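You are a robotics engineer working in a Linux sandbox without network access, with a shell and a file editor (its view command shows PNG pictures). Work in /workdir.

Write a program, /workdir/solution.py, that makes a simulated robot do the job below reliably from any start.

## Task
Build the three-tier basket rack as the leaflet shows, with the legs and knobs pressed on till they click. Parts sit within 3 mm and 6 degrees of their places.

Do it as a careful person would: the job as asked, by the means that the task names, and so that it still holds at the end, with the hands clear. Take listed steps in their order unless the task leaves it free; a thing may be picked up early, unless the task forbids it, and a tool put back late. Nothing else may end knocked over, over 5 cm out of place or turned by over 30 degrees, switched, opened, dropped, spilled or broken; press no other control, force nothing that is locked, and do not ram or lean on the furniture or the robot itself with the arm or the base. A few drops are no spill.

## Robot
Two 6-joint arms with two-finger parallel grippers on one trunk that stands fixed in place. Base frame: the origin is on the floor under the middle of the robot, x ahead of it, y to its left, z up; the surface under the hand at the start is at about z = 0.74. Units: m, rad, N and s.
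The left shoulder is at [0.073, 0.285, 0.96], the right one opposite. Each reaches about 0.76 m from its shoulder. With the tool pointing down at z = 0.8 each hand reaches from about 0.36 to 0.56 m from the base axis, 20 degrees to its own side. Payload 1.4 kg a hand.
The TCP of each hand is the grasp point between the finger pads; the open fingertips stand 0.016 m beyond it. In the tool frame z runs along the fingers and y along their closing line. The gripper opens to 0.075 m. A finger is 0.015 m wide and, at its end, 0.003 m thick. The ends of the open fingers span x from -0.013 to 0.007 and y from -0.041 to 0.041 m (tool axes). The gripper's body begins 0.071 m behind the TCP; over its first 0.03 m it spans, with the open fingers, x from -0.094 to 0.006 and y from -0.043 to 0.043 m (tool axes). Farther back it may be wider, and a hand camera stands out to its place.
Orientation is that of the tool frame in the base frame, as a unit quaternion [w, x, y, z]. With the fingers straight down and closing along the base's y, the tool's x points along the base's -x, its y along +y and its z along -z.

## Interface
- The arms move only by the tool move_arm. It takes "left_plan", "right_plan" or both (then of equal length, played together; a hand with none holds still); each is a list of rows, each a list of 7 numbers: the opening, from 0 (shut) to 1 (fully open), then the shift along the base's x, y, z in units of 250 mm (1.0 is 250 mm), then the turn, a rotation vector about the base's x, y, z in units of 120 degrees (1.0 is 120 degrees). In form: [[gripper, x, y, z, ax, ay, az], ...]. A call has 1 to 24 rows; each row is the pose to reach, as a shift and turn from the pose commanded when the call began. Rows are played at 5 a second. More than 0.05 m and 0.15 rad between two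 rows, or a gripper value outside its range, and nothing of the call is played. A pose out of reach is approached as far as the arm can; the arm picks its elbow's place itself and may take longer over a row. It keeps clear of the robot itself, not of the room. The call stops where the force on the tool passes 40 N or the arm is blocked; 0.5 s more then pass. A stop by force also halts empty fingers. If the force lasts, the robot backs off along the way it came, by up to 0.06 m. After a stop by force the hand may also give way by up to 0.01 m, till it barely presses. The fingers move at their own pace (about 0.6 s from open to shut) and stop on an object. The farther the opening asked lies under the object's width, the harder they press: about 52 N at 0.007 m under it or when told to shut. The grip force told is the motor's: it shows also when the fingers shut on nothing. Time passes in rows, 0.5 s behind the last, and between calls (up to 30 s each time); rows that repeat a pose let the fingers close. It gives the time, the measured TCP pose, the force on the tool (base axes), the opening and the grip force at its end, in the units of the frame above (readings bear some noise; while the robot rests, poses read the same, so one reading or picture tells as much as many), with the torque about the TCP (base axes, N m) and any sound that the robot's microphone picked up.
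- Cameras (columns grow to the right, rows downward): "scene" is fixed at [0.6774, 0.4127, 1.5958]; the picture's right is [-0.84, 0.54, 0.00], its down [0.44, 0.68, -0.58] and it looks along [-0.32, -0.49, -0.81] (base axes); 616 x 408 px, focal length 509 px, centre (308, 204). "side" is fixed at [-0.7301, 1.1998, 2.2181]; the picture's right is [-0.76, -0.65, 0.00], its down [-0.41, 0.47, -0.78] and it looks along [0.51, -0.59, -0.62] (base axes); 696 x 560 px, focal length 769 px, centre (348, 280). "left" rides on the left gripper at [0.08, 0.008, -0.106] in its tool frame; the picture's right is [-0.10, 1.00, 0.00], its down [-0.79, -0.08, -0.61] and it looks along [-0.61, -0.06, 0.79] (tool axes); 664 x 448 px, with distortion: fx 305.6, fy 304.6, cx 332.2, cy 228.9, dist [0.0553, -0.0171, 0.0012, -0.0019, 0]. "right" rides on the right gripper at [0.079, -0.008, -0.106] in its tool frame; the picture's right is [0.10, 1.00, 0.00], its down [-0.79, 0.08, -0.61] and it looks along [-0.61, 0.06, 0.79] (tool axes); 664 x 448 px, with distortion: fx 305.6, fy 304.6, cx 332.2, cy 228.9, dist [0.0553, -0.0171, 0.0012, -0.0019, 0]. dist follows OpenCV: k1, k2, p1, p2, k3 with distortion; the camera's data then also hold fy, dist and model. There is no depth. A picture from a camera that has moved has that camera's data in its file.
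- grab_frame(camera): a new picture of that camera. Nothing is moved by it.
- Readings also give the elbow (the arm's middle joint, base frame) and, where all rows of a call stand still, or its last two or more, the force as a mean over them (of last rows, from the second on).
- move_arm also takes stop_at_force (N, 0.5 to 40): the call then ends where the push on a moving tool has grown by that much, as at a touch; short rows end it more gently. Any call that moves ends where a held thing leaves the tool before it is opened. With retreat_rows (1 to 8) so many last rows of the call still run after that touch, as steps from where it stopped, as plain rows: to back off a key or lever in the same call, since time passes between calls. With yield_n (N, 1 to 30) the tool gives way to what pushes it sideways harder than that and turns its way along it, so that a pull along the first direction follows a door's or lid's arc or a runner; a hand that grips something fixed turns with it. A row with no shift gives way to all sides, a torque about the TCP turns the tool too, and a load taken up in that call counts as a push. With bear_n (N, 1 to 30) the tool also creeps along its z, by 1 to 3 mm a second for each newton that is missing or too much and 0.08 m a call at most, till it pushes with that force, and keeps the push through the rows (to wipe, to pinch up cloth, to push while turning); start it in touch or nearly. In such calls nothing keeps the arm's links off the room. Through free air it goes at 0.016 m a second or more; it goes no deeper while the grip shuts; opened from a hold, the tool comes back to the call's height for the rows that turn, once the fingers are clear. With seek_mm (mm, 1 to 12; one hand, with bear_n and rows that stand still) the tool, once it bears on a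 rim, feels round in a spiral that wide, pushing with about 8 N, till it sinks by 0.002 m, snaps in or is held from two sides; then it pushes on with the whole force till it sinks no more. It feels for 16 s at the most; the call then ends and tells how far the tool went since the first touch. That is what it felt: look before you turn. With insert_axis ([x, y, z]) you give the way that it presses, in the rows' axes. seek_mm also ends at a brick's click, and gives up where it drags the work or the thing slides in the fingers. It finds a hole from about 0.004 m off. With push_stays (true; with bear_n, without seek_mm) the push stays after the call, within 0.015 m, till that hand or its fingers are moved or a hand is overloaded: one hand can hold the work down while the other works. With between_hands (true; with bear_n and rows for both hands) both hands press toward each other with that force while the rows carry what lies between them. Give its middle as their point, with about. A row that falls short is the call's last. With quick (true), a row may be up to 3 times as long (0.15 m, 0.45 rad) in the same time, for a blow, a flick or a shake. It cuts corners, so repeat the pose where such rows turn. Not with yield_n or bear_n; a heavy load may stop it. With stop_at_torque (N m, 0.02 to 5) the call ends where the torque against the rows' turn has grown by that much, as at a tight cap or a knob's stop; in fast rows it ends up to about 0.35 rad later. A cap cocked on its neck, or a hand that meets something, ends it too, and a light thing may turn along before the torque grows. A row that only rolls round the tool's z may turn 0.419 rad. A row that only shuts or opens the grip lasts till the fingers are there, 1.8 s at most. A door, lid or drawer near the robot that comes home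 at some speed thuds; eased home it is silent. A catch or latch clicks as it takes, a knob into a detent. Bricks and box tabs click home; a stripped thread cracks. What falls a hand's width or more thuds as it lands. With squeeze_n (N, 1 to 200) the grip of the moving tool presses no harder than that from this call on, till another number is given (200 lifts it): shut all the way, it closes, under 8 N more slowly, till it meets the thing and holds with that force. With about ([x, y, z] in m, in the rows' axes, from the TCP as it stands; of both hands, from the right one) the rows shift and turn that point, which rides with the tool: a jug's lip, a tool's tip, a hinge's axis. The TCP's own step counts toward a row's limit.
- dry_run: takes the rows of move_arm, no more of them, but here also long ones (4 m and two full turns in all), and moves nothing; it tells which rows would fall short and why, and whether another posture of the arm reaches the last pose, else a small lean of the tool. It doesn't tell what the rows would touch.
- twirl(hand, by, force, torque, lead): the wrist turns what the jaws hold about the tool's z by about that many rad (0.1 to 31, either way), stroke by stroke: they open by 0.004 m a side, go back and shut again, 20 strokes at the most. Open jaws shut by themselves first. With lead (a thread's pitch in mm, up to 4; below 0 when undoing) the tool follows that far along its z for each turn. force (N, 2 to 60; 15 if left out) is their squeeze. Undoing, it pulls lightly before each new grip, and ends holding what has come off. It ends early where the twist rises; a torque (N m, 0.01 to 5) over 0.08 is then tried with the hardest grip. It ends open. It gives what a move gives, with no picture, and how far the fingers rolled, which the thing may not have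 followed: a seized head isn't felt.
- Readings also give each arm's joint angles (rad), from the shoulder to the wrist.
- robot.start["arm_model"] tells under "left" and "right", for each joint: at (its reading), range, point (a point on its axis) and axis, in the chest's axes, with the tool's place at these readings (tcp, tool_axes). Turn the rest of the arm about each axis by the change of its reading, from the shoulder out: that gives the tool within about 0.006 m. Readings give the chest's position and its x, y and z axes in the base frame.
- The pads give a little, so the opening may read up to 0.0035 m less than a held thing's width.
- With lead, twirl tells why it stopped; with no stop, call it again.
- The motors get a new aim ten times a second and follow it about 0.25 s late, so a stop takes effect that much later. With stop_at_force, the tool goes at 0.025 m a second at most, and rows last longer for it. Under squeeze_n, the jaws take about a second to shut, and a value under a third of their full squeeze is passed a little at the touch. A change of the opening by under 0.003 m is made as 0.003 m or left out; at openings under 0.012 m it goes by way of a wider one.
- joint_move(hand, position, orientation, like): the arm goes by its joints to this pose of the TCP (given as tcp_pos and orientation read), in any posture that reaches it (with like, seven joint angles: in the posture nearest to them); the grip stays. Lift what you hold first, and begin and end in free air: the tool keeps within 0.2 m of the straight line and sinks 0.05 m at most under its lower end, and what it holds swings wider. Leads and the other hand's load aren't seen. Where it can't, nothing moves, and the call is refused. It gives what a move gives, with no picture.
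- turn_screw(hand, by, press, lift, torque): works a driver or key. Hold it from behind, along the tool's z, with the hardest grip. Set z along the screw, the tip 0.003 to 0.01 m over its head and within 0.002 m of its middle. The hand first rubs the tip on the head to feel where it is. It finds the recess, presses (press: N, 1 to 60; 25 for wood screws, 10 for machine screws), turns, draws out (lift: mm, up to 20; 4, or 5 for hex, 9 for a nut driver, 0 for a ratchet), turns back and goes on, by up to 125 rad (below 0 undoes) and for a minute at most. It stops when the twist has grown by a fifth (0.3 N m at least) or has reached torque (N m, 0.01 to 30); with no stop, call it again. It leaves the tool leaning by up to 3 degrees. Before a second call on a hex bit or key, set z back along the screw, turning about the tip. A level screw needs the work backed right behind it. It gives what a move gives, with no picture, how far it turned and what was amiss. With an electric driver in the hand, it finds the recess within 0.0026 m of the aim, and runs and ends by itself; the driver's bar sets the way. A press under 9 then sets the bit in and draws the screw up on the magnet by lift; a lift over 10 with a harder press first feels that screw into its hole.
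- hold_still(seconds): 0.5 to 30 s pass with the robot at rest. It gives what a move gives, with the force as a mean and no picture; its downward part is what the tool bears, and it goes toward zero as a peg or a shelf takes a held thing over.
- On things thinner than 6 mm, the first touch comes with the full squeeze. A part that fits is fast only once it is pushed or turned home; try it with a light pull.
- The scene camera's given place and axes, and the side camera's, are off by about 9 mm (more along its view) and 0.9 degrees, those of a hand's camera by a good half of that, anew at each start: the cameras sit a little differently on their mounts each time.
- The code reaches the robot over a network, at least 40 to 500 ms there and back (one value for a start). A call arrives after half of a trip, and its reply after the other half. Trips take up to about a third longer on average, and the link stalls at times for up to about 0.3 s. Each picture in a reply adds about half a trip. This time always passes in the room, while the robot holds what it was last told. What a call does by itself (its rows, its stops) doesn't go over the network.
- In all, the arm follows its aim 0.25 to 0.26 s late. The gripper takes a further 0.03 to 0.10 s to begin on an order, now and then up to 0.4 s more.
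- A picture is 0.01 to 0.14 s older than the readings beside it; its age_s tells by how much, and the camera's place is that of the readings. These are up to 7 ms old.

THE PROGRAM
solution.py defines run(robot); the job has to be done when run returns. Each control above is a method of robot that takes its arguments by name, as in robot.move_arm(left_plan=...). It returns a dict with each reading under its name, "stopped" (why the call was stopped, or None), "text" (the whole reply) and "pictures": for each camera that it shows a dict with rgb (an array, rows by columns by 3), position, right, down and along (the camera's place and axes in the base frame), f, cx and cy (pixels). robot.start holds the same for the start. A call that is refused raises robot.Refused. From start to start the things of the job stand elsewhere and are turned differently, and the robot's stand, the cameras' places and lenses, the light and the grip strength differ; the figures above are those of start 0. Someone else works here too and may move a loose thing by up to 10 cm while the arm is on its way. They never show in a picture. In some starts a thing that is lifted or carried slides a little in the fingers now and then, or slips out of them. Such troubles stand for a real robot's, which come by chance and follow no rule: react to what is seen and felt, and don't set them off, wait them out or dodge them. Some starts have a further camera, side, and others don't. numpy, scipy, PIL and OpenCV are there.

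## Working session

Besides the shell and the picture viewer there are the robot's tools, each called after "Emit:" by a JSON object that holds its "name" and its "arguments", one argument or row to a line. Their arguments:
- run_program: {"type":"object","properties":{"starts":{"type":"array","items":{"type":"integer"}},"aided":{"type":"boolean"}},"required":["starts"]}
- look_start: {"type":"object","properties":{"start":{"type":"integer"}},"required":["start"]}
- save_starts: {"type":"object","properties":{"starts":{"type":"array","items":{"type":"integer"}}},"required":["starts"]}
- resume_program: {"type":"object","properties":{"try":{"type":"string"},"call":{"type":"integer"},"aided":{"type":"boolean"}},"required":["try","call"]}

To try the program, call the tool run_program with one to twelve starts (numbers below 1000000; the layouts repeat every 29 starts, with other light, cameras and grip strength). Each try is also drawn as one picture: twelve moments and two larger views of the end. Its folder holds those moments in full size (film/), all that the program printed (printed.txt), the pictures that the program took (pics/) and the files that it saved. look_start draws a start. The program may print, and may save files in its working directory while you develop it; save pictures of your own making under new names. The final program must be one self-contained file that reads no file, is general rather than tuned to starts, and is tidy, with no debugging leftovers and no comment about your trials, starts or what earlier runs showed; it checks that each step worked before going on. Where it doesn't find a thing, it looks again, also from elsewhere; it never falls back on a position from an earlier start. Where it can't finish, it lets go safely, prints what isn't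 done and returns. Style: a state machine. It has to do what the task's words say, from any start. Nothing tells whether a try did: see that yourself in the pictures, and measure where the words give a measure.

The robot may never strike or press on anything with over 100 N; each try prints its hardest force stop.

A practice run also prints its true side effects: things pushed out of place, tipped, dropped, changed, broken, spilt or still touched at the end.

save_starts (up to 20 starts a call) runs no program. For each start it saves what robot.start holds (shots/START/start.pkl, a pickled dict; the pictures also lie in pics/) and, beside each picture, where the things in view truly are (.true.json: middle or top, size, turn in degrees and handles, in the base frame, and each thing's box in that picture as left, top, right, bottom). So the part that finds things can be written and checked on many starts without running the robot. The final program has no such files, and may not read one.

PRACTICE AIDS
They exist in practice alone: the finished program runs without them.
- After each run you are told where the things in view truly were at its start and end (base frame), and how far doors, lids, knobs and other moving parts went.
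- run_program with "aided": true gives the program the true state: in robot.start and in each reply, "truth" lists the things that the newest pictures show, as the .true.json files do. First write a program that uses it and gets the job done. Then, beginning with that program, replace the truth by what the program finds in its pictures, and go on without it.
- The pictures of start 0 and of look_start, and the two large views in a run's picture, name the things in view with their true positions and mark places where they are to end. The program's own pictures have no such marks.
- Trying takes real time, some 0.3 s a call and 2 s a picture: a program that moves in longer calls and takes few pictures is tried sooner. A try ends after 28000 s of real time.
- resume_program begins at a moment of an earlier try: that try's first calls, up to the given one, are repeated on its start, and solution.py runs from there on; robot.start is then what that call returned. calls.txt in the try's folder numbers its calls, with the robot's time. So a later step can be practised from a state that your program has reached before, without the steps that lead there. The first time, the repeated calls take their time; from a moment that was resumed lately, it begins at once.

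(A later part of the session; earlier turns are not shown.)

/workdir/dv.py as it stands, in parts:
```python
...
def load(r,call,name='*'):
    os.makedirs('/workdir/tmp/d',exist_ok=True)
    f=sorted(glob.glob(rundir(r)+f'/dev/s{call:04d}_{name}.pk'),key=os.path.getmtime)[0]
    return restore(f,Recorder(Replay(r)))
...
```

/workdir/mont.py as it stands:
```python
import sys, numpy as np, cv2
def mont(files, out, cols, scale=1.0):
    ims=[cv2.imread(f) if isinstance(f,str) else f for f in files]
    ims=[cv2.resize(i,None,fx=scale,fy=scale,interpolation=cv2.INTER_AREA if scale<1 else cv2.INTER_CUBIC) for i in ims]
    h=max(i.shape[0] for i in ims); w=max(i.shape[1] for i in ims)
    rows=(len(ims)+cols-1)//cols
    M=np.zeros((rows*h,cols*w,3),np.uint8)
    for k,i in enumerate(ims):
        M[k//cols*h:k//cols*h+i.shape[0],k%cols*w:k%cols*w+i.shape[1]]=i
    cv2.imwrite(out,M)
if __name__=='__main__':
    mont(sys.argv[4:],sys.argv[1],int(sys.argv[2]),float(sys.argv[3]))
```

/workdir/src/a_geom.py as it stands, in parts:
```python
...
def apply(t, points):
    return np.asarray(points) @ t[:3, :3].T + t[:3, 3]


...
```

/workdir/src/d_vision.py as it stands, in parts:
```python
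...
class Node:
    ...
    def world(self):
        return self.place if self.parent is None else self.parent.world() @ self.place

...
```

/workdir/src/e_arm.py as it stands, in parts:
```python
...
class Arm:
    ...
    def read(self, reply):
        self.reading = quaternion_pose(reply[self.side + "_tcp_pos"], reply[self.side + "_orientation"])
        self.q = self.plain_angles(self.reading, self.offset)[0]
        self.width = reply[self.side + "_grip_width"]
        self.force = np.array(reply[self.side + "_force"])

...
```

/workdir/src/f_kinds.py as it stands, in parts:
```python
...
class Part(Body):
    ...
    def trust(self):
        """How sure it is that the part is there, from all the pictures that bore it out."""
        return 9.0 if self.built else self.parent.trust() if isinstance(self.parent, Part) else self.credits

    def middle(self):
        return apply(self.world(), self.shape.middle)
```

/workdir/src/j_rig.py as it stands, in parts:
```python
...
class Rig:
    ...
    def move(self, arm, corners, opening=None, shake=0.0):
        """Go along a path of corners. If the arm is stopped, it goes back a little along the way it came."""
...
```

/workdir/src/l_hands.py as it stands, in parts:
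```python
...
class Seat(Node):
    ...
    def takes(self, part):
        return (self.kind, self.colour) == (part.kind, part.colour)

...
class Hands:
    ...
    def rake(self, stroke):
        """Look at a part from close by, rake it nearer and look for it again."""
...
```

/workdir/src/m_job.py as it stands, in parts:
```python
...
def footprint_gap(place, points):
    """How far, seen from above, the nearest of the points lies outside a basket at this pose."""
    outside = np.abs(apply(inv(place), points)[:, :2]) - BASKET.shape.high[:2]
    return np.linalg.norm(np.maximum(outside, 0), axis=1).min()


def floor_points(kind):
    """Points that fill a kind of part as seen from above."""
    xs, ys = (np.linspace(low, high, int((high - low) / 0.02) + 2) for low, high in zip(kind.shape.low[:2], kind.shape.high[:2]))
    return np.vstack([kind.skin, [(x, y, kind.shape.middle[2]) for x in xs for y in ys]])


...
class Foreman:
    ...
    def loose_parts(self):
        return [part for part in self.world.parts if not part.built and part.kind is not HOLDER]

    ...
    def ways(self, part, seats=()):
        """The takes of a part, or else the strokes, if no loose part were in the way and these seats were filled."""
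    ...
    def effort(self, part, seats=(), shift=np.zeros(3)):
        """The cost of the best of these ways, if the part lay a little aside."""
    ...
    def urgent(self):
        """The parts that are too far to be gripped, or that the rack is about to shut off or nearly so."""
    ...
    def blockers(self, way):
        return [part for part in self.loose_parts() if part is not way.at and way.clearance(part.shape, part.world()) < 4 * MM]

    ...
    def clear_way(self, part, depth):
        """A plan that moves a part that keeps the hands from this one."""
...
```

```bash
cd /workdir; cat > t35.py <<'E'
exec(open('dv.py').read())
def rep(r,call,near):
    job,_=load(r,call,'decide'); F=job.foreman
    p=min(F.loose_parts(),key=lambda p:np.linalg.norm(p.middle()[:2]-near))
    print(r,call,p.kind.name,np.round(p.middle(),3),'trust',round(p.trust(),2),'effort',round(F.effort(p),2),'urgent',[(u.kind.name,np.round(u.middle()[:2],2)) for u in F.urgent()])
    print('  gap',round(footprint_gap(F.site.world(),apply(p.world(),floor_points(p.kind)))*1e3),'takes',[(t.arm.side[0],round(t.cost,1)) for t in F.takes(p)[:5]],'free ways',[(type(t).__name__,t.arm.side[0],round(t.cost,1),[b.kind.name for b in F.blockers(t)]) for t in F.ways(p)[:4]])
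    print('  move',F.move(p),'rake',F.rake(p,9),'clear',F.clear_way(p,2))
rep('028_start77',90,[.545,.077]); rep('028_start77',119,[.545,.077])
rep('028_start70',165,[.586,-.089]); rep('028_start70',230,[.55,-.089]);rep('028_start70',234,[.55,-.089])
E
python3 t35.py 2>&1 | grep -v "^\[.*aside"
```

```text
028_start77 90 leg [0.55 0.07 0.75] trust 0.95 effort 1.62 urgent [('leg', array([0.6 , 0.01])), ('leg', array([0.55, 0.08]))]
  gap 15 takes [('l', np.float64(1.6)), ('l', np.float64(1.6)), ('l', np.float64(1.6)), ('l', np.float64(1.9)), ('l', np.float64(2.0))] free ways [('Stance', 'l', np.float64(1.6), []), ('Stance', 'l', np.float64(1.6), []), ('Stance', 'l', np.float64(1.6), []), ('Stance', 'l', np.float64(1.9), [])]
  move <__main__.Plan object at 0x7fc330e7ce90> rake None clear None
028_start77 119 leg [0.55 0.07 0.75] trust 0.95 effort 99 urgent [('leg', array([0.55, 0.08]))]
  gap 14 takes [] free ways []
  move None rake None clear None
028_start70 165 leg [ 0.58 -0.09  0.75] trust 0.21 effort 1.01 urgent [('leg', array([ 0.33, -0.04])), ('leg', array([ 0.58, -0.09]))]
  gap 47 takes [('r', np.float64(1.0)), ('r', np.float64(1.0)), ('r', np.float64(1.0)), ('r', np.float64(1.1)), ('r', np.float64(1.6))] free ways [('Stance', 'r', np.float64(1.0), []), ('Stance', 'r', np.float64(1.0), []), ('Stance', 'r', np.float64(1.0), []), ('Stance', 'r', np.float64(1.1), [])]
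  move <__main__.Plan object at 0x7fc34a107230> rake None clear None
028_start70 230 leg [ 0.54 -0.09  0.75] trust 0.3 effort 0.95 urgent [('leg', array([ 0.54, -0.09]))]
  gap 10 takes [('r', np.float64(1.0))] free ways [('Stance', 'r', np.float64(1.0), [])]
  move <__main__.Plan object at 0x7fc32e3b45d0> rake None clear None
028_start70 234 leg [ 0.55 -0.09  0.75] trust 0.3 effort 99 urgent [('leg', array([ 0.55, -0.09]))]
  gap 14 takes [] free ways []
  move None rake None clear None
```

```bash
cd /workdir && ls && wc -l src/* && cat src/m_*.py
```

```text
armdata.pkl
armdata2.pkl
build.py
cal5.py
d1.py
d2.py
d3.py
d4.py
d5.py
dimfit.py
dv.py
e1.py
e2.py
e3.py
e4.py
e5.py
e6.py
ed.py
legt.py
lg.sh
mont.py
mounts.pkl
old
old_x
pics
pl.sh
plan29.py
runs
shots
sim.py
snap.sh
snaps
solution.py
src
start0
sv.py
t1.py
t10.py
t11.py
t12.py
t13.py
t14.py
t15.py
t16.py
t17.py
t18.py
t2.py
t20.py
t21.py
t22.py
t23.py
t24.py
t3.py
t30.py
t31.py
t32.py
t33.py
t34.py
t35.py
t4.py
t5.py
t6.py
t7.py
t8.py
t9.py
tmp
   116 src/a_geom.py
   147 src/b_shape.py
   140 src/c_parts.py
   307 src/d_vision.py
   211 src/e_arm.py
   123 src/f_kinds.py
   233 src/g_find.py
   126 src/h_world.py
   306 src/i_plan.py
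   200 src/j_rig.py
   253 src/k_scout.py
   383 src/l_hands.py
   456 src/m_job.py
   131 src/z_dev.py
  3132 total


# ---------------------------------------------------------------- choosing what to do

AWKWARD = 4.3


def footprint_gap(place, points):
    """How far, seen from above, the nearest of the points lies outside a basket at this pose."""
    outside = np.abs(apply(inv(place), points)[:, :2]) - BASKET.shape.high[:2]
    return np.linalg.norm(np.maximum(outside, 0), axis=1).min()


def floor_points(kind):
    """Points that fill a kind of part as seen from above."""
    xs, ys = (np.linspace(low, high, int((high - low) / 0.02) + 2) for low, high in zip(kind.shape.low[:2], kind.shape.high[:2]))
    return np.vstack([kind.skin, [(x, y, kind.shape.middle[2]) for x in xs for y in ys]])


def cheapest(options):
    return min(filter(None, options), key=lambda option: option.cost, default=None)


def first(options):
    return next(filter(None, options), None)


class Foreman:
    """Chooses the site, the next part and the way to move it."""

    def __init__(self, world, planner, scout):
        self.world, self.planner, self.scout = world, planner, scout
        self.steps = leaflet()
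        self.site = self.steps[0][0]
        self.failures, self.stuck, self.reserved = [], [], []
        self.costs = {}
        self.area = None

    def open_seats(self):
        return [seat for step in self.steps for seat in step if not seat.part]

    def step(self):
        """The open seats of the first step that has any, the farthest from the robot first."""
        step = first([seat for seat in step if not seat.part] for step in self.steps) or []
        return sorted(step, key=lambda seat: -seat.world()[0, 3])

    def supply(self):
        """The parts that would do for this step."""
        seat = self.step()[0]
        return [part for part in self.scout.sure(seat.kind, seat.colour) if not part.built]

    def loose_parts(self):
        return [part for part in self.world.parts if not part.built and part.kind is not HOLDER]

    def on_site(self):
        """The parts that keep the first basket off the site."""
        return [part for part in self.loose_parts() if not self.site.part and part.colour != self.site.colour
                and footprint_gap(self.site.world(), apply(part.world(), floor_points(part.kind))) < 0.012]

    def choose_site(self):
        """Where both arms can reach all of the rack, with little in the way."""
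        green = self.supply()[0]
        others = [(part, apply(part.world(), floor_points(part.kind))) for part in self.world.parts if part is not green]

        def cost(place):
            x, y = place[:2, 3]
            total = ((x - 0.435) / 0.04) ** 4 + ((y + 0.02) / 0.07) ** 4 + (wrap(yaw_of(place) - 90 * DEG, math.pi) / (14 * DEG)) ** 2
            for part, points in others:
                room = footprint_gap(place, points)
                if part.kind is HOLDER:
                    total += max(0.1 - room, 0) * 40 + 100 * (room < 0.03)
                else:
                    total += (50 if part in self.stuck else 6 if part.kind is BASKET else 1) * (room < 0.015) + 0.4 * (room < 0.035)
            points = apply(place, floor_points(BASKET))
            return total + 30 * (~self.world.bare(points)).mean() + 2000 * max(self.world.near + 0.018 - points[:, 0].min(), 0)

        options = [flat_pose(x, y, TABLE, yaw * DEG) for x in np.arange(0.39, 0.505, 0.01) for y in np.arange(-0.15, 0.11, 0.015)
                   for yaw in (80, 90, 100)]
        self.site.place = min(options, key=cost)
        if self.area is None:
            kit = np.vstack([points for _, points in others] + [apply(place, BASKET.skin) for place in (green.place, self.site.place)])
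            self.area = ConvexHull(kit[:, :2]).equations

    def ranked(self, stances, at):
        """The stances at a part or seat, the best first; those like one that has failed are disliked."""
        for stance in stances:
            stance.at = at
            stance.cost += sum(math.exp(-(size_of(gap(stance.tool, failed.tool)) / 0.03) ** 2)
                               for failed in self.failures if failed.arm is stance.arm)
        return sorted(stances, key=lambda stance: stance.cost)

    def takes(self, part, place=None, skip=()):
        place = part.world() if place is None else place
        return self.ranked([stance for arm in self.world.arms for stance in self.planner.stances(
            arm, part.kind.grasps, place @ part.kind.spins, lift_of(part), [part, *skip])], part)

    def strokes(self, part, skip):
        return self.ranked([stroke for arm in self.world.arms for stroke in self.planner.strokes(arm, part, skip)], part)

    def puts(self, seat, skip, takes=None):
        """The stances at a seat; with takes, only those with their grasps."""
        stances = []
        for arm in self.world.arms:
            grasps = seat.kind.grasps + ([arm.grasp] if arm.held else [])
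            if takes is not None:
                grasps = list(dict.fromkeys(take.grasp for take in takes if take.arm is arm))
            if grasps:
                stances += self.planner.stances(arm, grasps, seat.world() @ seat.kind.spins, seat.rise, skip, bool(seat.parent),
                                                PRESSES[1] * seat.clicks)
        return self.ranked(stances, seat)

    def ways(self, part, seats=()):
        """The takes of a part, or else the strokes, if no loose part were in the way and these seats were filled."""
        self.world.ghosts, skip = [seat.ghost for seat in seats], self.loose_parts()
        ways = self.takes(part, skip=skip)
        if part.parent is None and (not ways or ways[0].cost > 4):
            ways = sorted(ways + self.strokes(part, skip), key=lambda way: way.cost)
        self.world.ghosts = []
        return ways

    def effort(self, part, seats=(), shift=np.zeros(3)):
        """The cost of the best of these ways, if the part lay a little aside."""
        place, part.place = part.place, pose(shift) @ part.place
        key = (part.middle() // 0.005).tobytes(), (self.site.place // 0.01).tobytes(), len(self.open_seats()) - len(seats)
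        if key not in self.costs:
            self.costs[key] = min([way.cost + 3 * isinstance(way, Stroke) for way in self.ways(part, seats)] + [99])
        part.place = place
        return self.costs[key]

    def before(self, part):
        """The open seats that are filled before the last such part is needed, and the open seats of that part's step."""
        seats = self.open_seats()
        last = max((k for k, seat in enumerate(seats) if seat.takes(part)), default=-1)
        return seats[:last], next([seat for seat in step if not seat.part] for step in self.steps if seats[last] in step)

    def urgent(self):
        """The parts that are too far to be gripped, or that the rack is about to shut off or nearly so."""
        found = []
        for part in self.loose_parts():
            if part in self.scout.sure(part.kind, part.colour):
                now, seats = self.effort(part), self.before(part)[0] if part in self.supply() else self.step()
                behind = self.steps[2][0].part and footprint_gap(self.site.place, part.middle()[None]) < 0.2 and part.moves < 2
                shifts = [np.zeros(3), *ring(0, 0, 0, 0.012, 4)][:5 if behind else 1]
                if now > 4 and self.site.part or any(self.effort(part, seats, shift) > max(2.5, now + 0.8) for shift in shifts):
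                    found.append(part)
        return sorted(found, key=lambda part: (part in self.supply(), self.effort(part)))

    def next_seats(self):
        """The far seats of this step, but for those where a part would be in the way."""
        step = self.step()
        return [seat for seat in step if seat.world()[0, 3] > step[0].world()[0, 3] - 0.06 and not self.on_site()
                and all(way.clearance(seat.kind.shape, seat.world()) > 4 * MM for way in self.reserved)]

    def bring(self, takes):
        """The best plan that takes a part straight to one of the next seats."""
        takes = [take for take in takes if take.at in self.supply()]
        skip = [take.at for take in takes[:1] if take.at is take.arm.held or not self.site.part]
        return cheapest(self.planner.connect(seat.kind, takes, self.puts(seat, skip), skip) for seat in self.next_seats() if takes)

    def deliver(self, takes):
        """The same; but where that is awkward, a plan that lays the part where it can be taken better."""
        plan = self.bring(takes)
        part = plan.take.at if plan else first(take.at for take in takes if take.at in self.supply())
        if not part or part.kind is DIVIDER or not self.next_seats() or plan and (plan.cost < AWKWARD or part.moves > 2):
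            return plan
        takes = [take for take in takes if take.at is part]
        return self.set_aside(part, takes, [], self.next_seats(), plan.cost + 2 if plan else 20, np.inf) or plan

    def spots(self, part, rest, teams):
        """Free places for a part on the bench, among the kit and near an arm of each team, with their costs; the best first."""
        centres = np.vstack([RANDOM.uniform([0.26, -0.55], [0.62, 0.5], (1000, 2)), RANDOM.normal(part.middle()[:2], 0.08, (500, 2))])
        places = poses(np.insert(centres, 2, TABLE, 1), turns(RANDOM.uniform(0, 2 * math.pi, len(centres)), 2)) @ rest
        points = floor_points(part.kind) @ np.swapaxes(places[:, :3, :3], 1, 2) + places[:, None, :3, 3]
        points[..., 2] = TABLE + 0.012
        others = cKDTree(np.vstack([apply(other.world(), floor_points(other.kind))[:, :2]
                                    for other in self.world.standing() if other is not part]))
        ok = self.world.bare(points).all(1) & (points[..., 0].min(1) > self.world.near + 0.025)
        ok &= others.query(places[:, :2, 3])[0] > 0.016
        tried, spots = [failed.place[:3, 3] for failed in self.failures if isinstance(failed.at, Seat)], []
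        for place, own in zip(places[ok], points[ok]):
            room, off_site = others.query(own[:, :2])[0].min() - 0.008, footprint_gap(self.site.world(), own)
            if room < 0.008 or off_site < 0.03 or any(np.linalg.norm(place[:3, 3] - at) < part.shape.radius for at in tried):
                continue
            room, dirty = min(room, self.world.foreign(own).min() - 0.01), ~self.world.clean(own)
            outside = (own[:, :2] @ self.area[:, :2].T + self.area[:, 2]).max(1)
            if room > 0.008 and outside.max() < 0.1 and not (dirty & (outside > 0)).any():
                reach = max(min(np.linalg.norm((place[:3, 3] - arm.foot)[:2]) for arm in arms) for arms in teams if arms)
                spots.append((0.02 / min(room, 0.04) + 0.05 / min(off_site, 0.1) + 2 * off_site + 25 * max(outside.max(), 0)
                              + ((reach - 0.36) / 0.2) ** 2 + 10 * dirty.mean() ** 0.5, place))
        spots.sort(key=lambda spot: spot[0])
        return (spot for spot in spots if all(way.clearance(part.shape, spot[1]) > 8 * MM for way in self.reserved))

    def set_aside(self, part, takes, filled, seats, least=np.inf, fine=5):
        """A plan, cheaper than least, that lays a part on a free spot. When some seats have been filled, it must be
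        possible to take it there; there is a fine unless it can then go straight to one of the other seats."""
        kind, best = part.kind, None
        ghosts = self.world.ghosts = [seat.ghost for seat in filled]
        later = [put for seat in seats for put in self.puts(seat, self.loose_parts() + [part, seat.ghost])]
        self.world.ghosts = []
        for arm in dict.fromkeys(put.arm for put in later):
            for count, (cost, place) in enumerate(self.spots(part, kind.rests[0], [{take.arm for take in takes}, [arm]])):
                if count > (30 if best else 150) or cost + (3.5 if count < 10 else 5.5) > least:
                    break
                plan = self.planner.connect(kind, takes, self.puts(Seat(kind, part.colour, place), [part], takes), [part], False)
                if plan and cost + plan.cost < least:
                    self.world.ghosts = ghosts
                    again = self.takes(part, place)
                    self.world.ghosts = []
                    then = self.planner.connect(kind, again, later, [part], False)
                    cost += plan.cost + (then.cost if then else again[0].cost + fine if again else np.inf)
                    if cost < least:
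                        best, least = plan, cost
        log("aside", kind.name, least)
        return best

    def put_down(self, holding):
        """A plan that leaves a held part on the bench anyhow."""
        part, kind = holding.at, holding.at.kind
        for rest in kind.rests[:1 if kind is BASKET else None] + [kind.resting(holding.place[:3, :3])]:
            for _, place in itertools.islice(self.spots(part, rest, [[holding.arm]]), 100):
                puts = self.puts(Seat(kind, part.colour, place), [part], [holding])
                if puts:
                    return Plan(holding, puts[0])
        return None

    def blockers(self, way):
        return [part for part in self.loose_parts() if part is not way.at and way.clearance(part.shape, part.world()) < 4 * MM]

    def move(self, part):
        """A plan that takes a part toward its seat if it is due, or else to a better spot."""
        takes = [take for take in self.takes(part) if take.cost < self.effort(part) + 2]
        plan = self.deliver(takes)
        if takes and not plan and part.kind is not DIVIDER and part.moves < 5:
            plan = self.set_aside(part, takes, *self.before(part))
        return plan

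    def rake(self, part, leeway):
        """A plan that rakes a far part nearer, with a stroke not much worse than if no loose part were in the way."""
        if part.parent or self.effort(part) < 2.5:
            return None
        least = min([stroke.cost for stroke in self.strokes(part, self.loose_parts())] + [99])
        return first(Plan(stroke) for stroke in self.strokes(part, [part]) if stroke.cost < least + leeway)

    def clear_way(self, part, depth):
        """A plan that moves a part that keeps the hands from this one."""
        ways = {}
        for way in self.ways(part):
            ways.setdefault(tuple(self.blockers(way)), way)
        costs = {key: way.cost + sum(3 if other.kind is BASKET else 1.5 for other in key) for key, way in ways.items() if key}
        for key in sorted(costs, key=costs.get)[:4]:
            self.reserved.append(ways[key])
            plan = first(self.shift(other, depth - 1) for other in key if all(other is not way.at for way in self.reserved))
            self.reserved.pop()
            if plan:
                return plan
        return None

    def shift(self, part, depth=2):
        return self.move(part) or self.rake(part, 0.8) or depth and self.clear_way(part, depth) or self.rake(part, 9)

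    def clear_site(self):
        """A plan that takes a part off the site. Where none of them can be moved, another site is chosen."""
        for _ in range(3):
            parts = sorted(self.on_site(), key=lambda part: (part.kind is not BASKET, self.effort(part)))
            plan = first(self.shift(part) for part in parts)
            if plan or not parts:
                return plan
            self.stuck += parts
            self.choose_site()
        return None

    def plan(self):
        """The next move of a part, or None."""
        supply = sorted(self.supply(), key=self.effort)
        return (first(self.shift(part) for part in self.urgent()) or self.clear_site()
                or self.deliver(sorted((take for part in supply for take in self.takes(part)), key=lambda take: take.cost))
                or first(self.shift(part) for part in supply))

    def replan(self, holding, persist):
        """What to do with a part that is in the hand: go on to its seat, or lay it down to take it anew."""
        part, plan = holding.at, self.bring([holding])
        if plan and (part.kind is DIVIDER or persist and part.kind.firm(holding.grasp) and plan.cost < AWKWARD):
            return plan
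        return self.set_aside(part, [holding], *self.before(part)) or self.put_down(holding) or plan


# ---------------------------------------------------------------- the state machine

PATIENCE = 15


class Job:
    """Each state is a method that returns the next state."""

    def __init__(self, robot):
        self.rig = Rig(robot)
        self.world = World(self.rig.arms)
        planner = Planner(self.world)
        self.mover = Mover(self.rig, planner)
        self.scout = Scout(self.rig, self.world, self.mover)
        self.hands = Hands(self.rig, self.world, planner, self.mover, self.scout)
        self.foreman = Foreman(self.world, planner, self.scout)
        self.plan = self.stance = self.trouble = None
        self.mated = False
        self.looks = self.troubles = self.detours = 0

    def run(self, state):
        while state:
            checkpoint(self, state)
            try:
                state = state()
            except Trouble as trouble:
                print(trouble)
                self.trouble, self.troubles = trouble, self.troubles + 1
                state = self.recover if self.troubles < PATIENCE else self.give_up

    def holder(self):
        return next((arm for arm in self.rig.arms if arm.held), None)

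    def survey(self):
        self.scout.survey()
        self.looks = 12
        return self.decide

    def search(self):
        log("missing", [(k.name, c) for k, c in self.scout.missing()])
        self.looks -= 1
        self.scout.search()
        return self.decide

    def decide(self):
        seat, self.stance, self.trouble = first(self.foreman.step()), None, None
        if self.holder():
            self.plan = self.foreman.replan(self.hands.holding(self.holder()), self.troubles % 3 > 0)
            if not self.plan:
                return self.give_up
            describe(self.plan)
            return self.hand_over if self.plan.give else self.put
        if not seat:
            return self.finish
        if self.looks > 0 and self.scout.missing():
            return self.search
        if not self.foreman.supply():
            self.looks = 5
            raise Trouble(f"no {seat.colour} {seat.kind.name} can be found")
        if seat is self.foreman.site and (self.troubles or not self.detours):
            self.foreman.choose_site()
            log("site", self.foreman.site.place[:2, 3], yaw_of(self.foreman.site.place) / DEG)
        self.plan = self.foreman.plan() if self.detours < 2 * PATIENCE else None
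        if not self.plan:
            self.scout.doubt(self.foreman.supply()[0])
            self.looks = 4
            raise Trouble(f"there is no way to bring a {seat.colour} {seat.kind.name} to its place")
        describe(self.plan)
        return self.take if self.plan.put else self.rake

    def rake(self):
        self.stance, self.looks, self.detours = self.plan.take, max(self.looks, 4), self.detours + 1
        self.hands.rake(self.stance)
        return self.decide

    def take(self):
        self.stance = self.plan.take
        self.hands.take(self.stance)
        return self.hand_over if self.plan.give else self.put

    def hand_over(self):
        self.stance = None
        self.hands.hand_over(self.plan.give, self.plan.receive)
        return self.put

    def put(self):
        self.stance = self.plan.put
        arm, part, seat = self.stance.arm, self.plan.take.at, self.stance.at
        if seat.parent:
            self.hands.mate(self.stance)
            self.stance, self.mated = None, True
            if seat.clicks:
                self.built(seat, part)
            self.hands.let_go(arm)
            return self.check
        self.hands.lay(self.stance)
        self.detours, part.moves = self.detours + 1, part.moves + 1
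        if seat is self.foreman.site:
            seat.place = BASKET.level(part.place, seat.place)
            self.built(seat, part)
        return self.decide

    def check(self):
        """A part that clicked is home; any other must be seen on its seat."""
        arm, part, seat = self.plan.put.arm, self.plan.take.at, self.plan.put.at
        for attempt in range(3 * (not seat.part)):
            if attempt or self.trouble:
                self.scout.face(arm, seat.ghost)
            seated = self.hands.check(arm, part, seat)
            if seated:
                self.built(seat, part)
            if seated is not None:
                break
        self.mated = False
        if not seat.part:
            self.foreman.failures.append(self.plan.put)
            if seated is None:
                self.scout.forget(part)
            raise Trouble(f"the {seat.kind.name} isn't on its seat")
        return self.decide

    def built(self, seat, part):
        seat.part, part.built, part.parent, part.place = part, True, seat, np.eye(4)
        self.troubles = self.detours = 0
        self.foreman.failures.clear()

    def recover(self):
        trouble, self.looks = self.trouble, max(self.looks, 8)
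        if not self.world.parts:
            return self.survey
        if isinstance(trouble, Slipped):
            self.scout.forget(trouble.part)
            self.mover.glide(trouble.arm, raised(trouble.arm.node.place, 0.03))
        elif isinstance(trouble, Lost):
            arm = self.plan.put.arm
            self.mover.glide(arm, raised(arm.node.place, 0.03))
            self.mover.park(arm)
            self.scout.refind(self.plan.put.at.parent)
        elif self.stance:
            self.foreman.failures.append(self.stance)
            if isinstance(trouble, Stopped) and self.stance.at in self.foreman.loose_parts() and not self.holder():
                self.scout.doubt(self.stance.at)
        return self.check if self.mated else self.decide

    def give_up(self):
        """Lay down what is held, if there is a place for it."""
        plan = self.holder() and self.foreman.put_down(self.hands.holding(self.holder()))
        try:
            if plan:
                self.hands.lay(plan.put)
        except Trouble as trouble:
            print(trouble)
        return self.finish

    def finish(self):
        for arm in self.rig.arms:
            try:
                if arm.held:
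                    self.world.remove(arm.held)
                    self.hands.let_go(arm)
                self.mover.park(arm)
            except Trouble as trouble:
                print(trouble)
        undone = [f"{seat.colour} {seat.kind.name}" for seat in self.foreman.open_seats()]
        print("Not done: " + ", ".join(undone) if undone else "The rack is built.")


def run(robot):
    job = Job(robot)
    job.run(job.survey)
```

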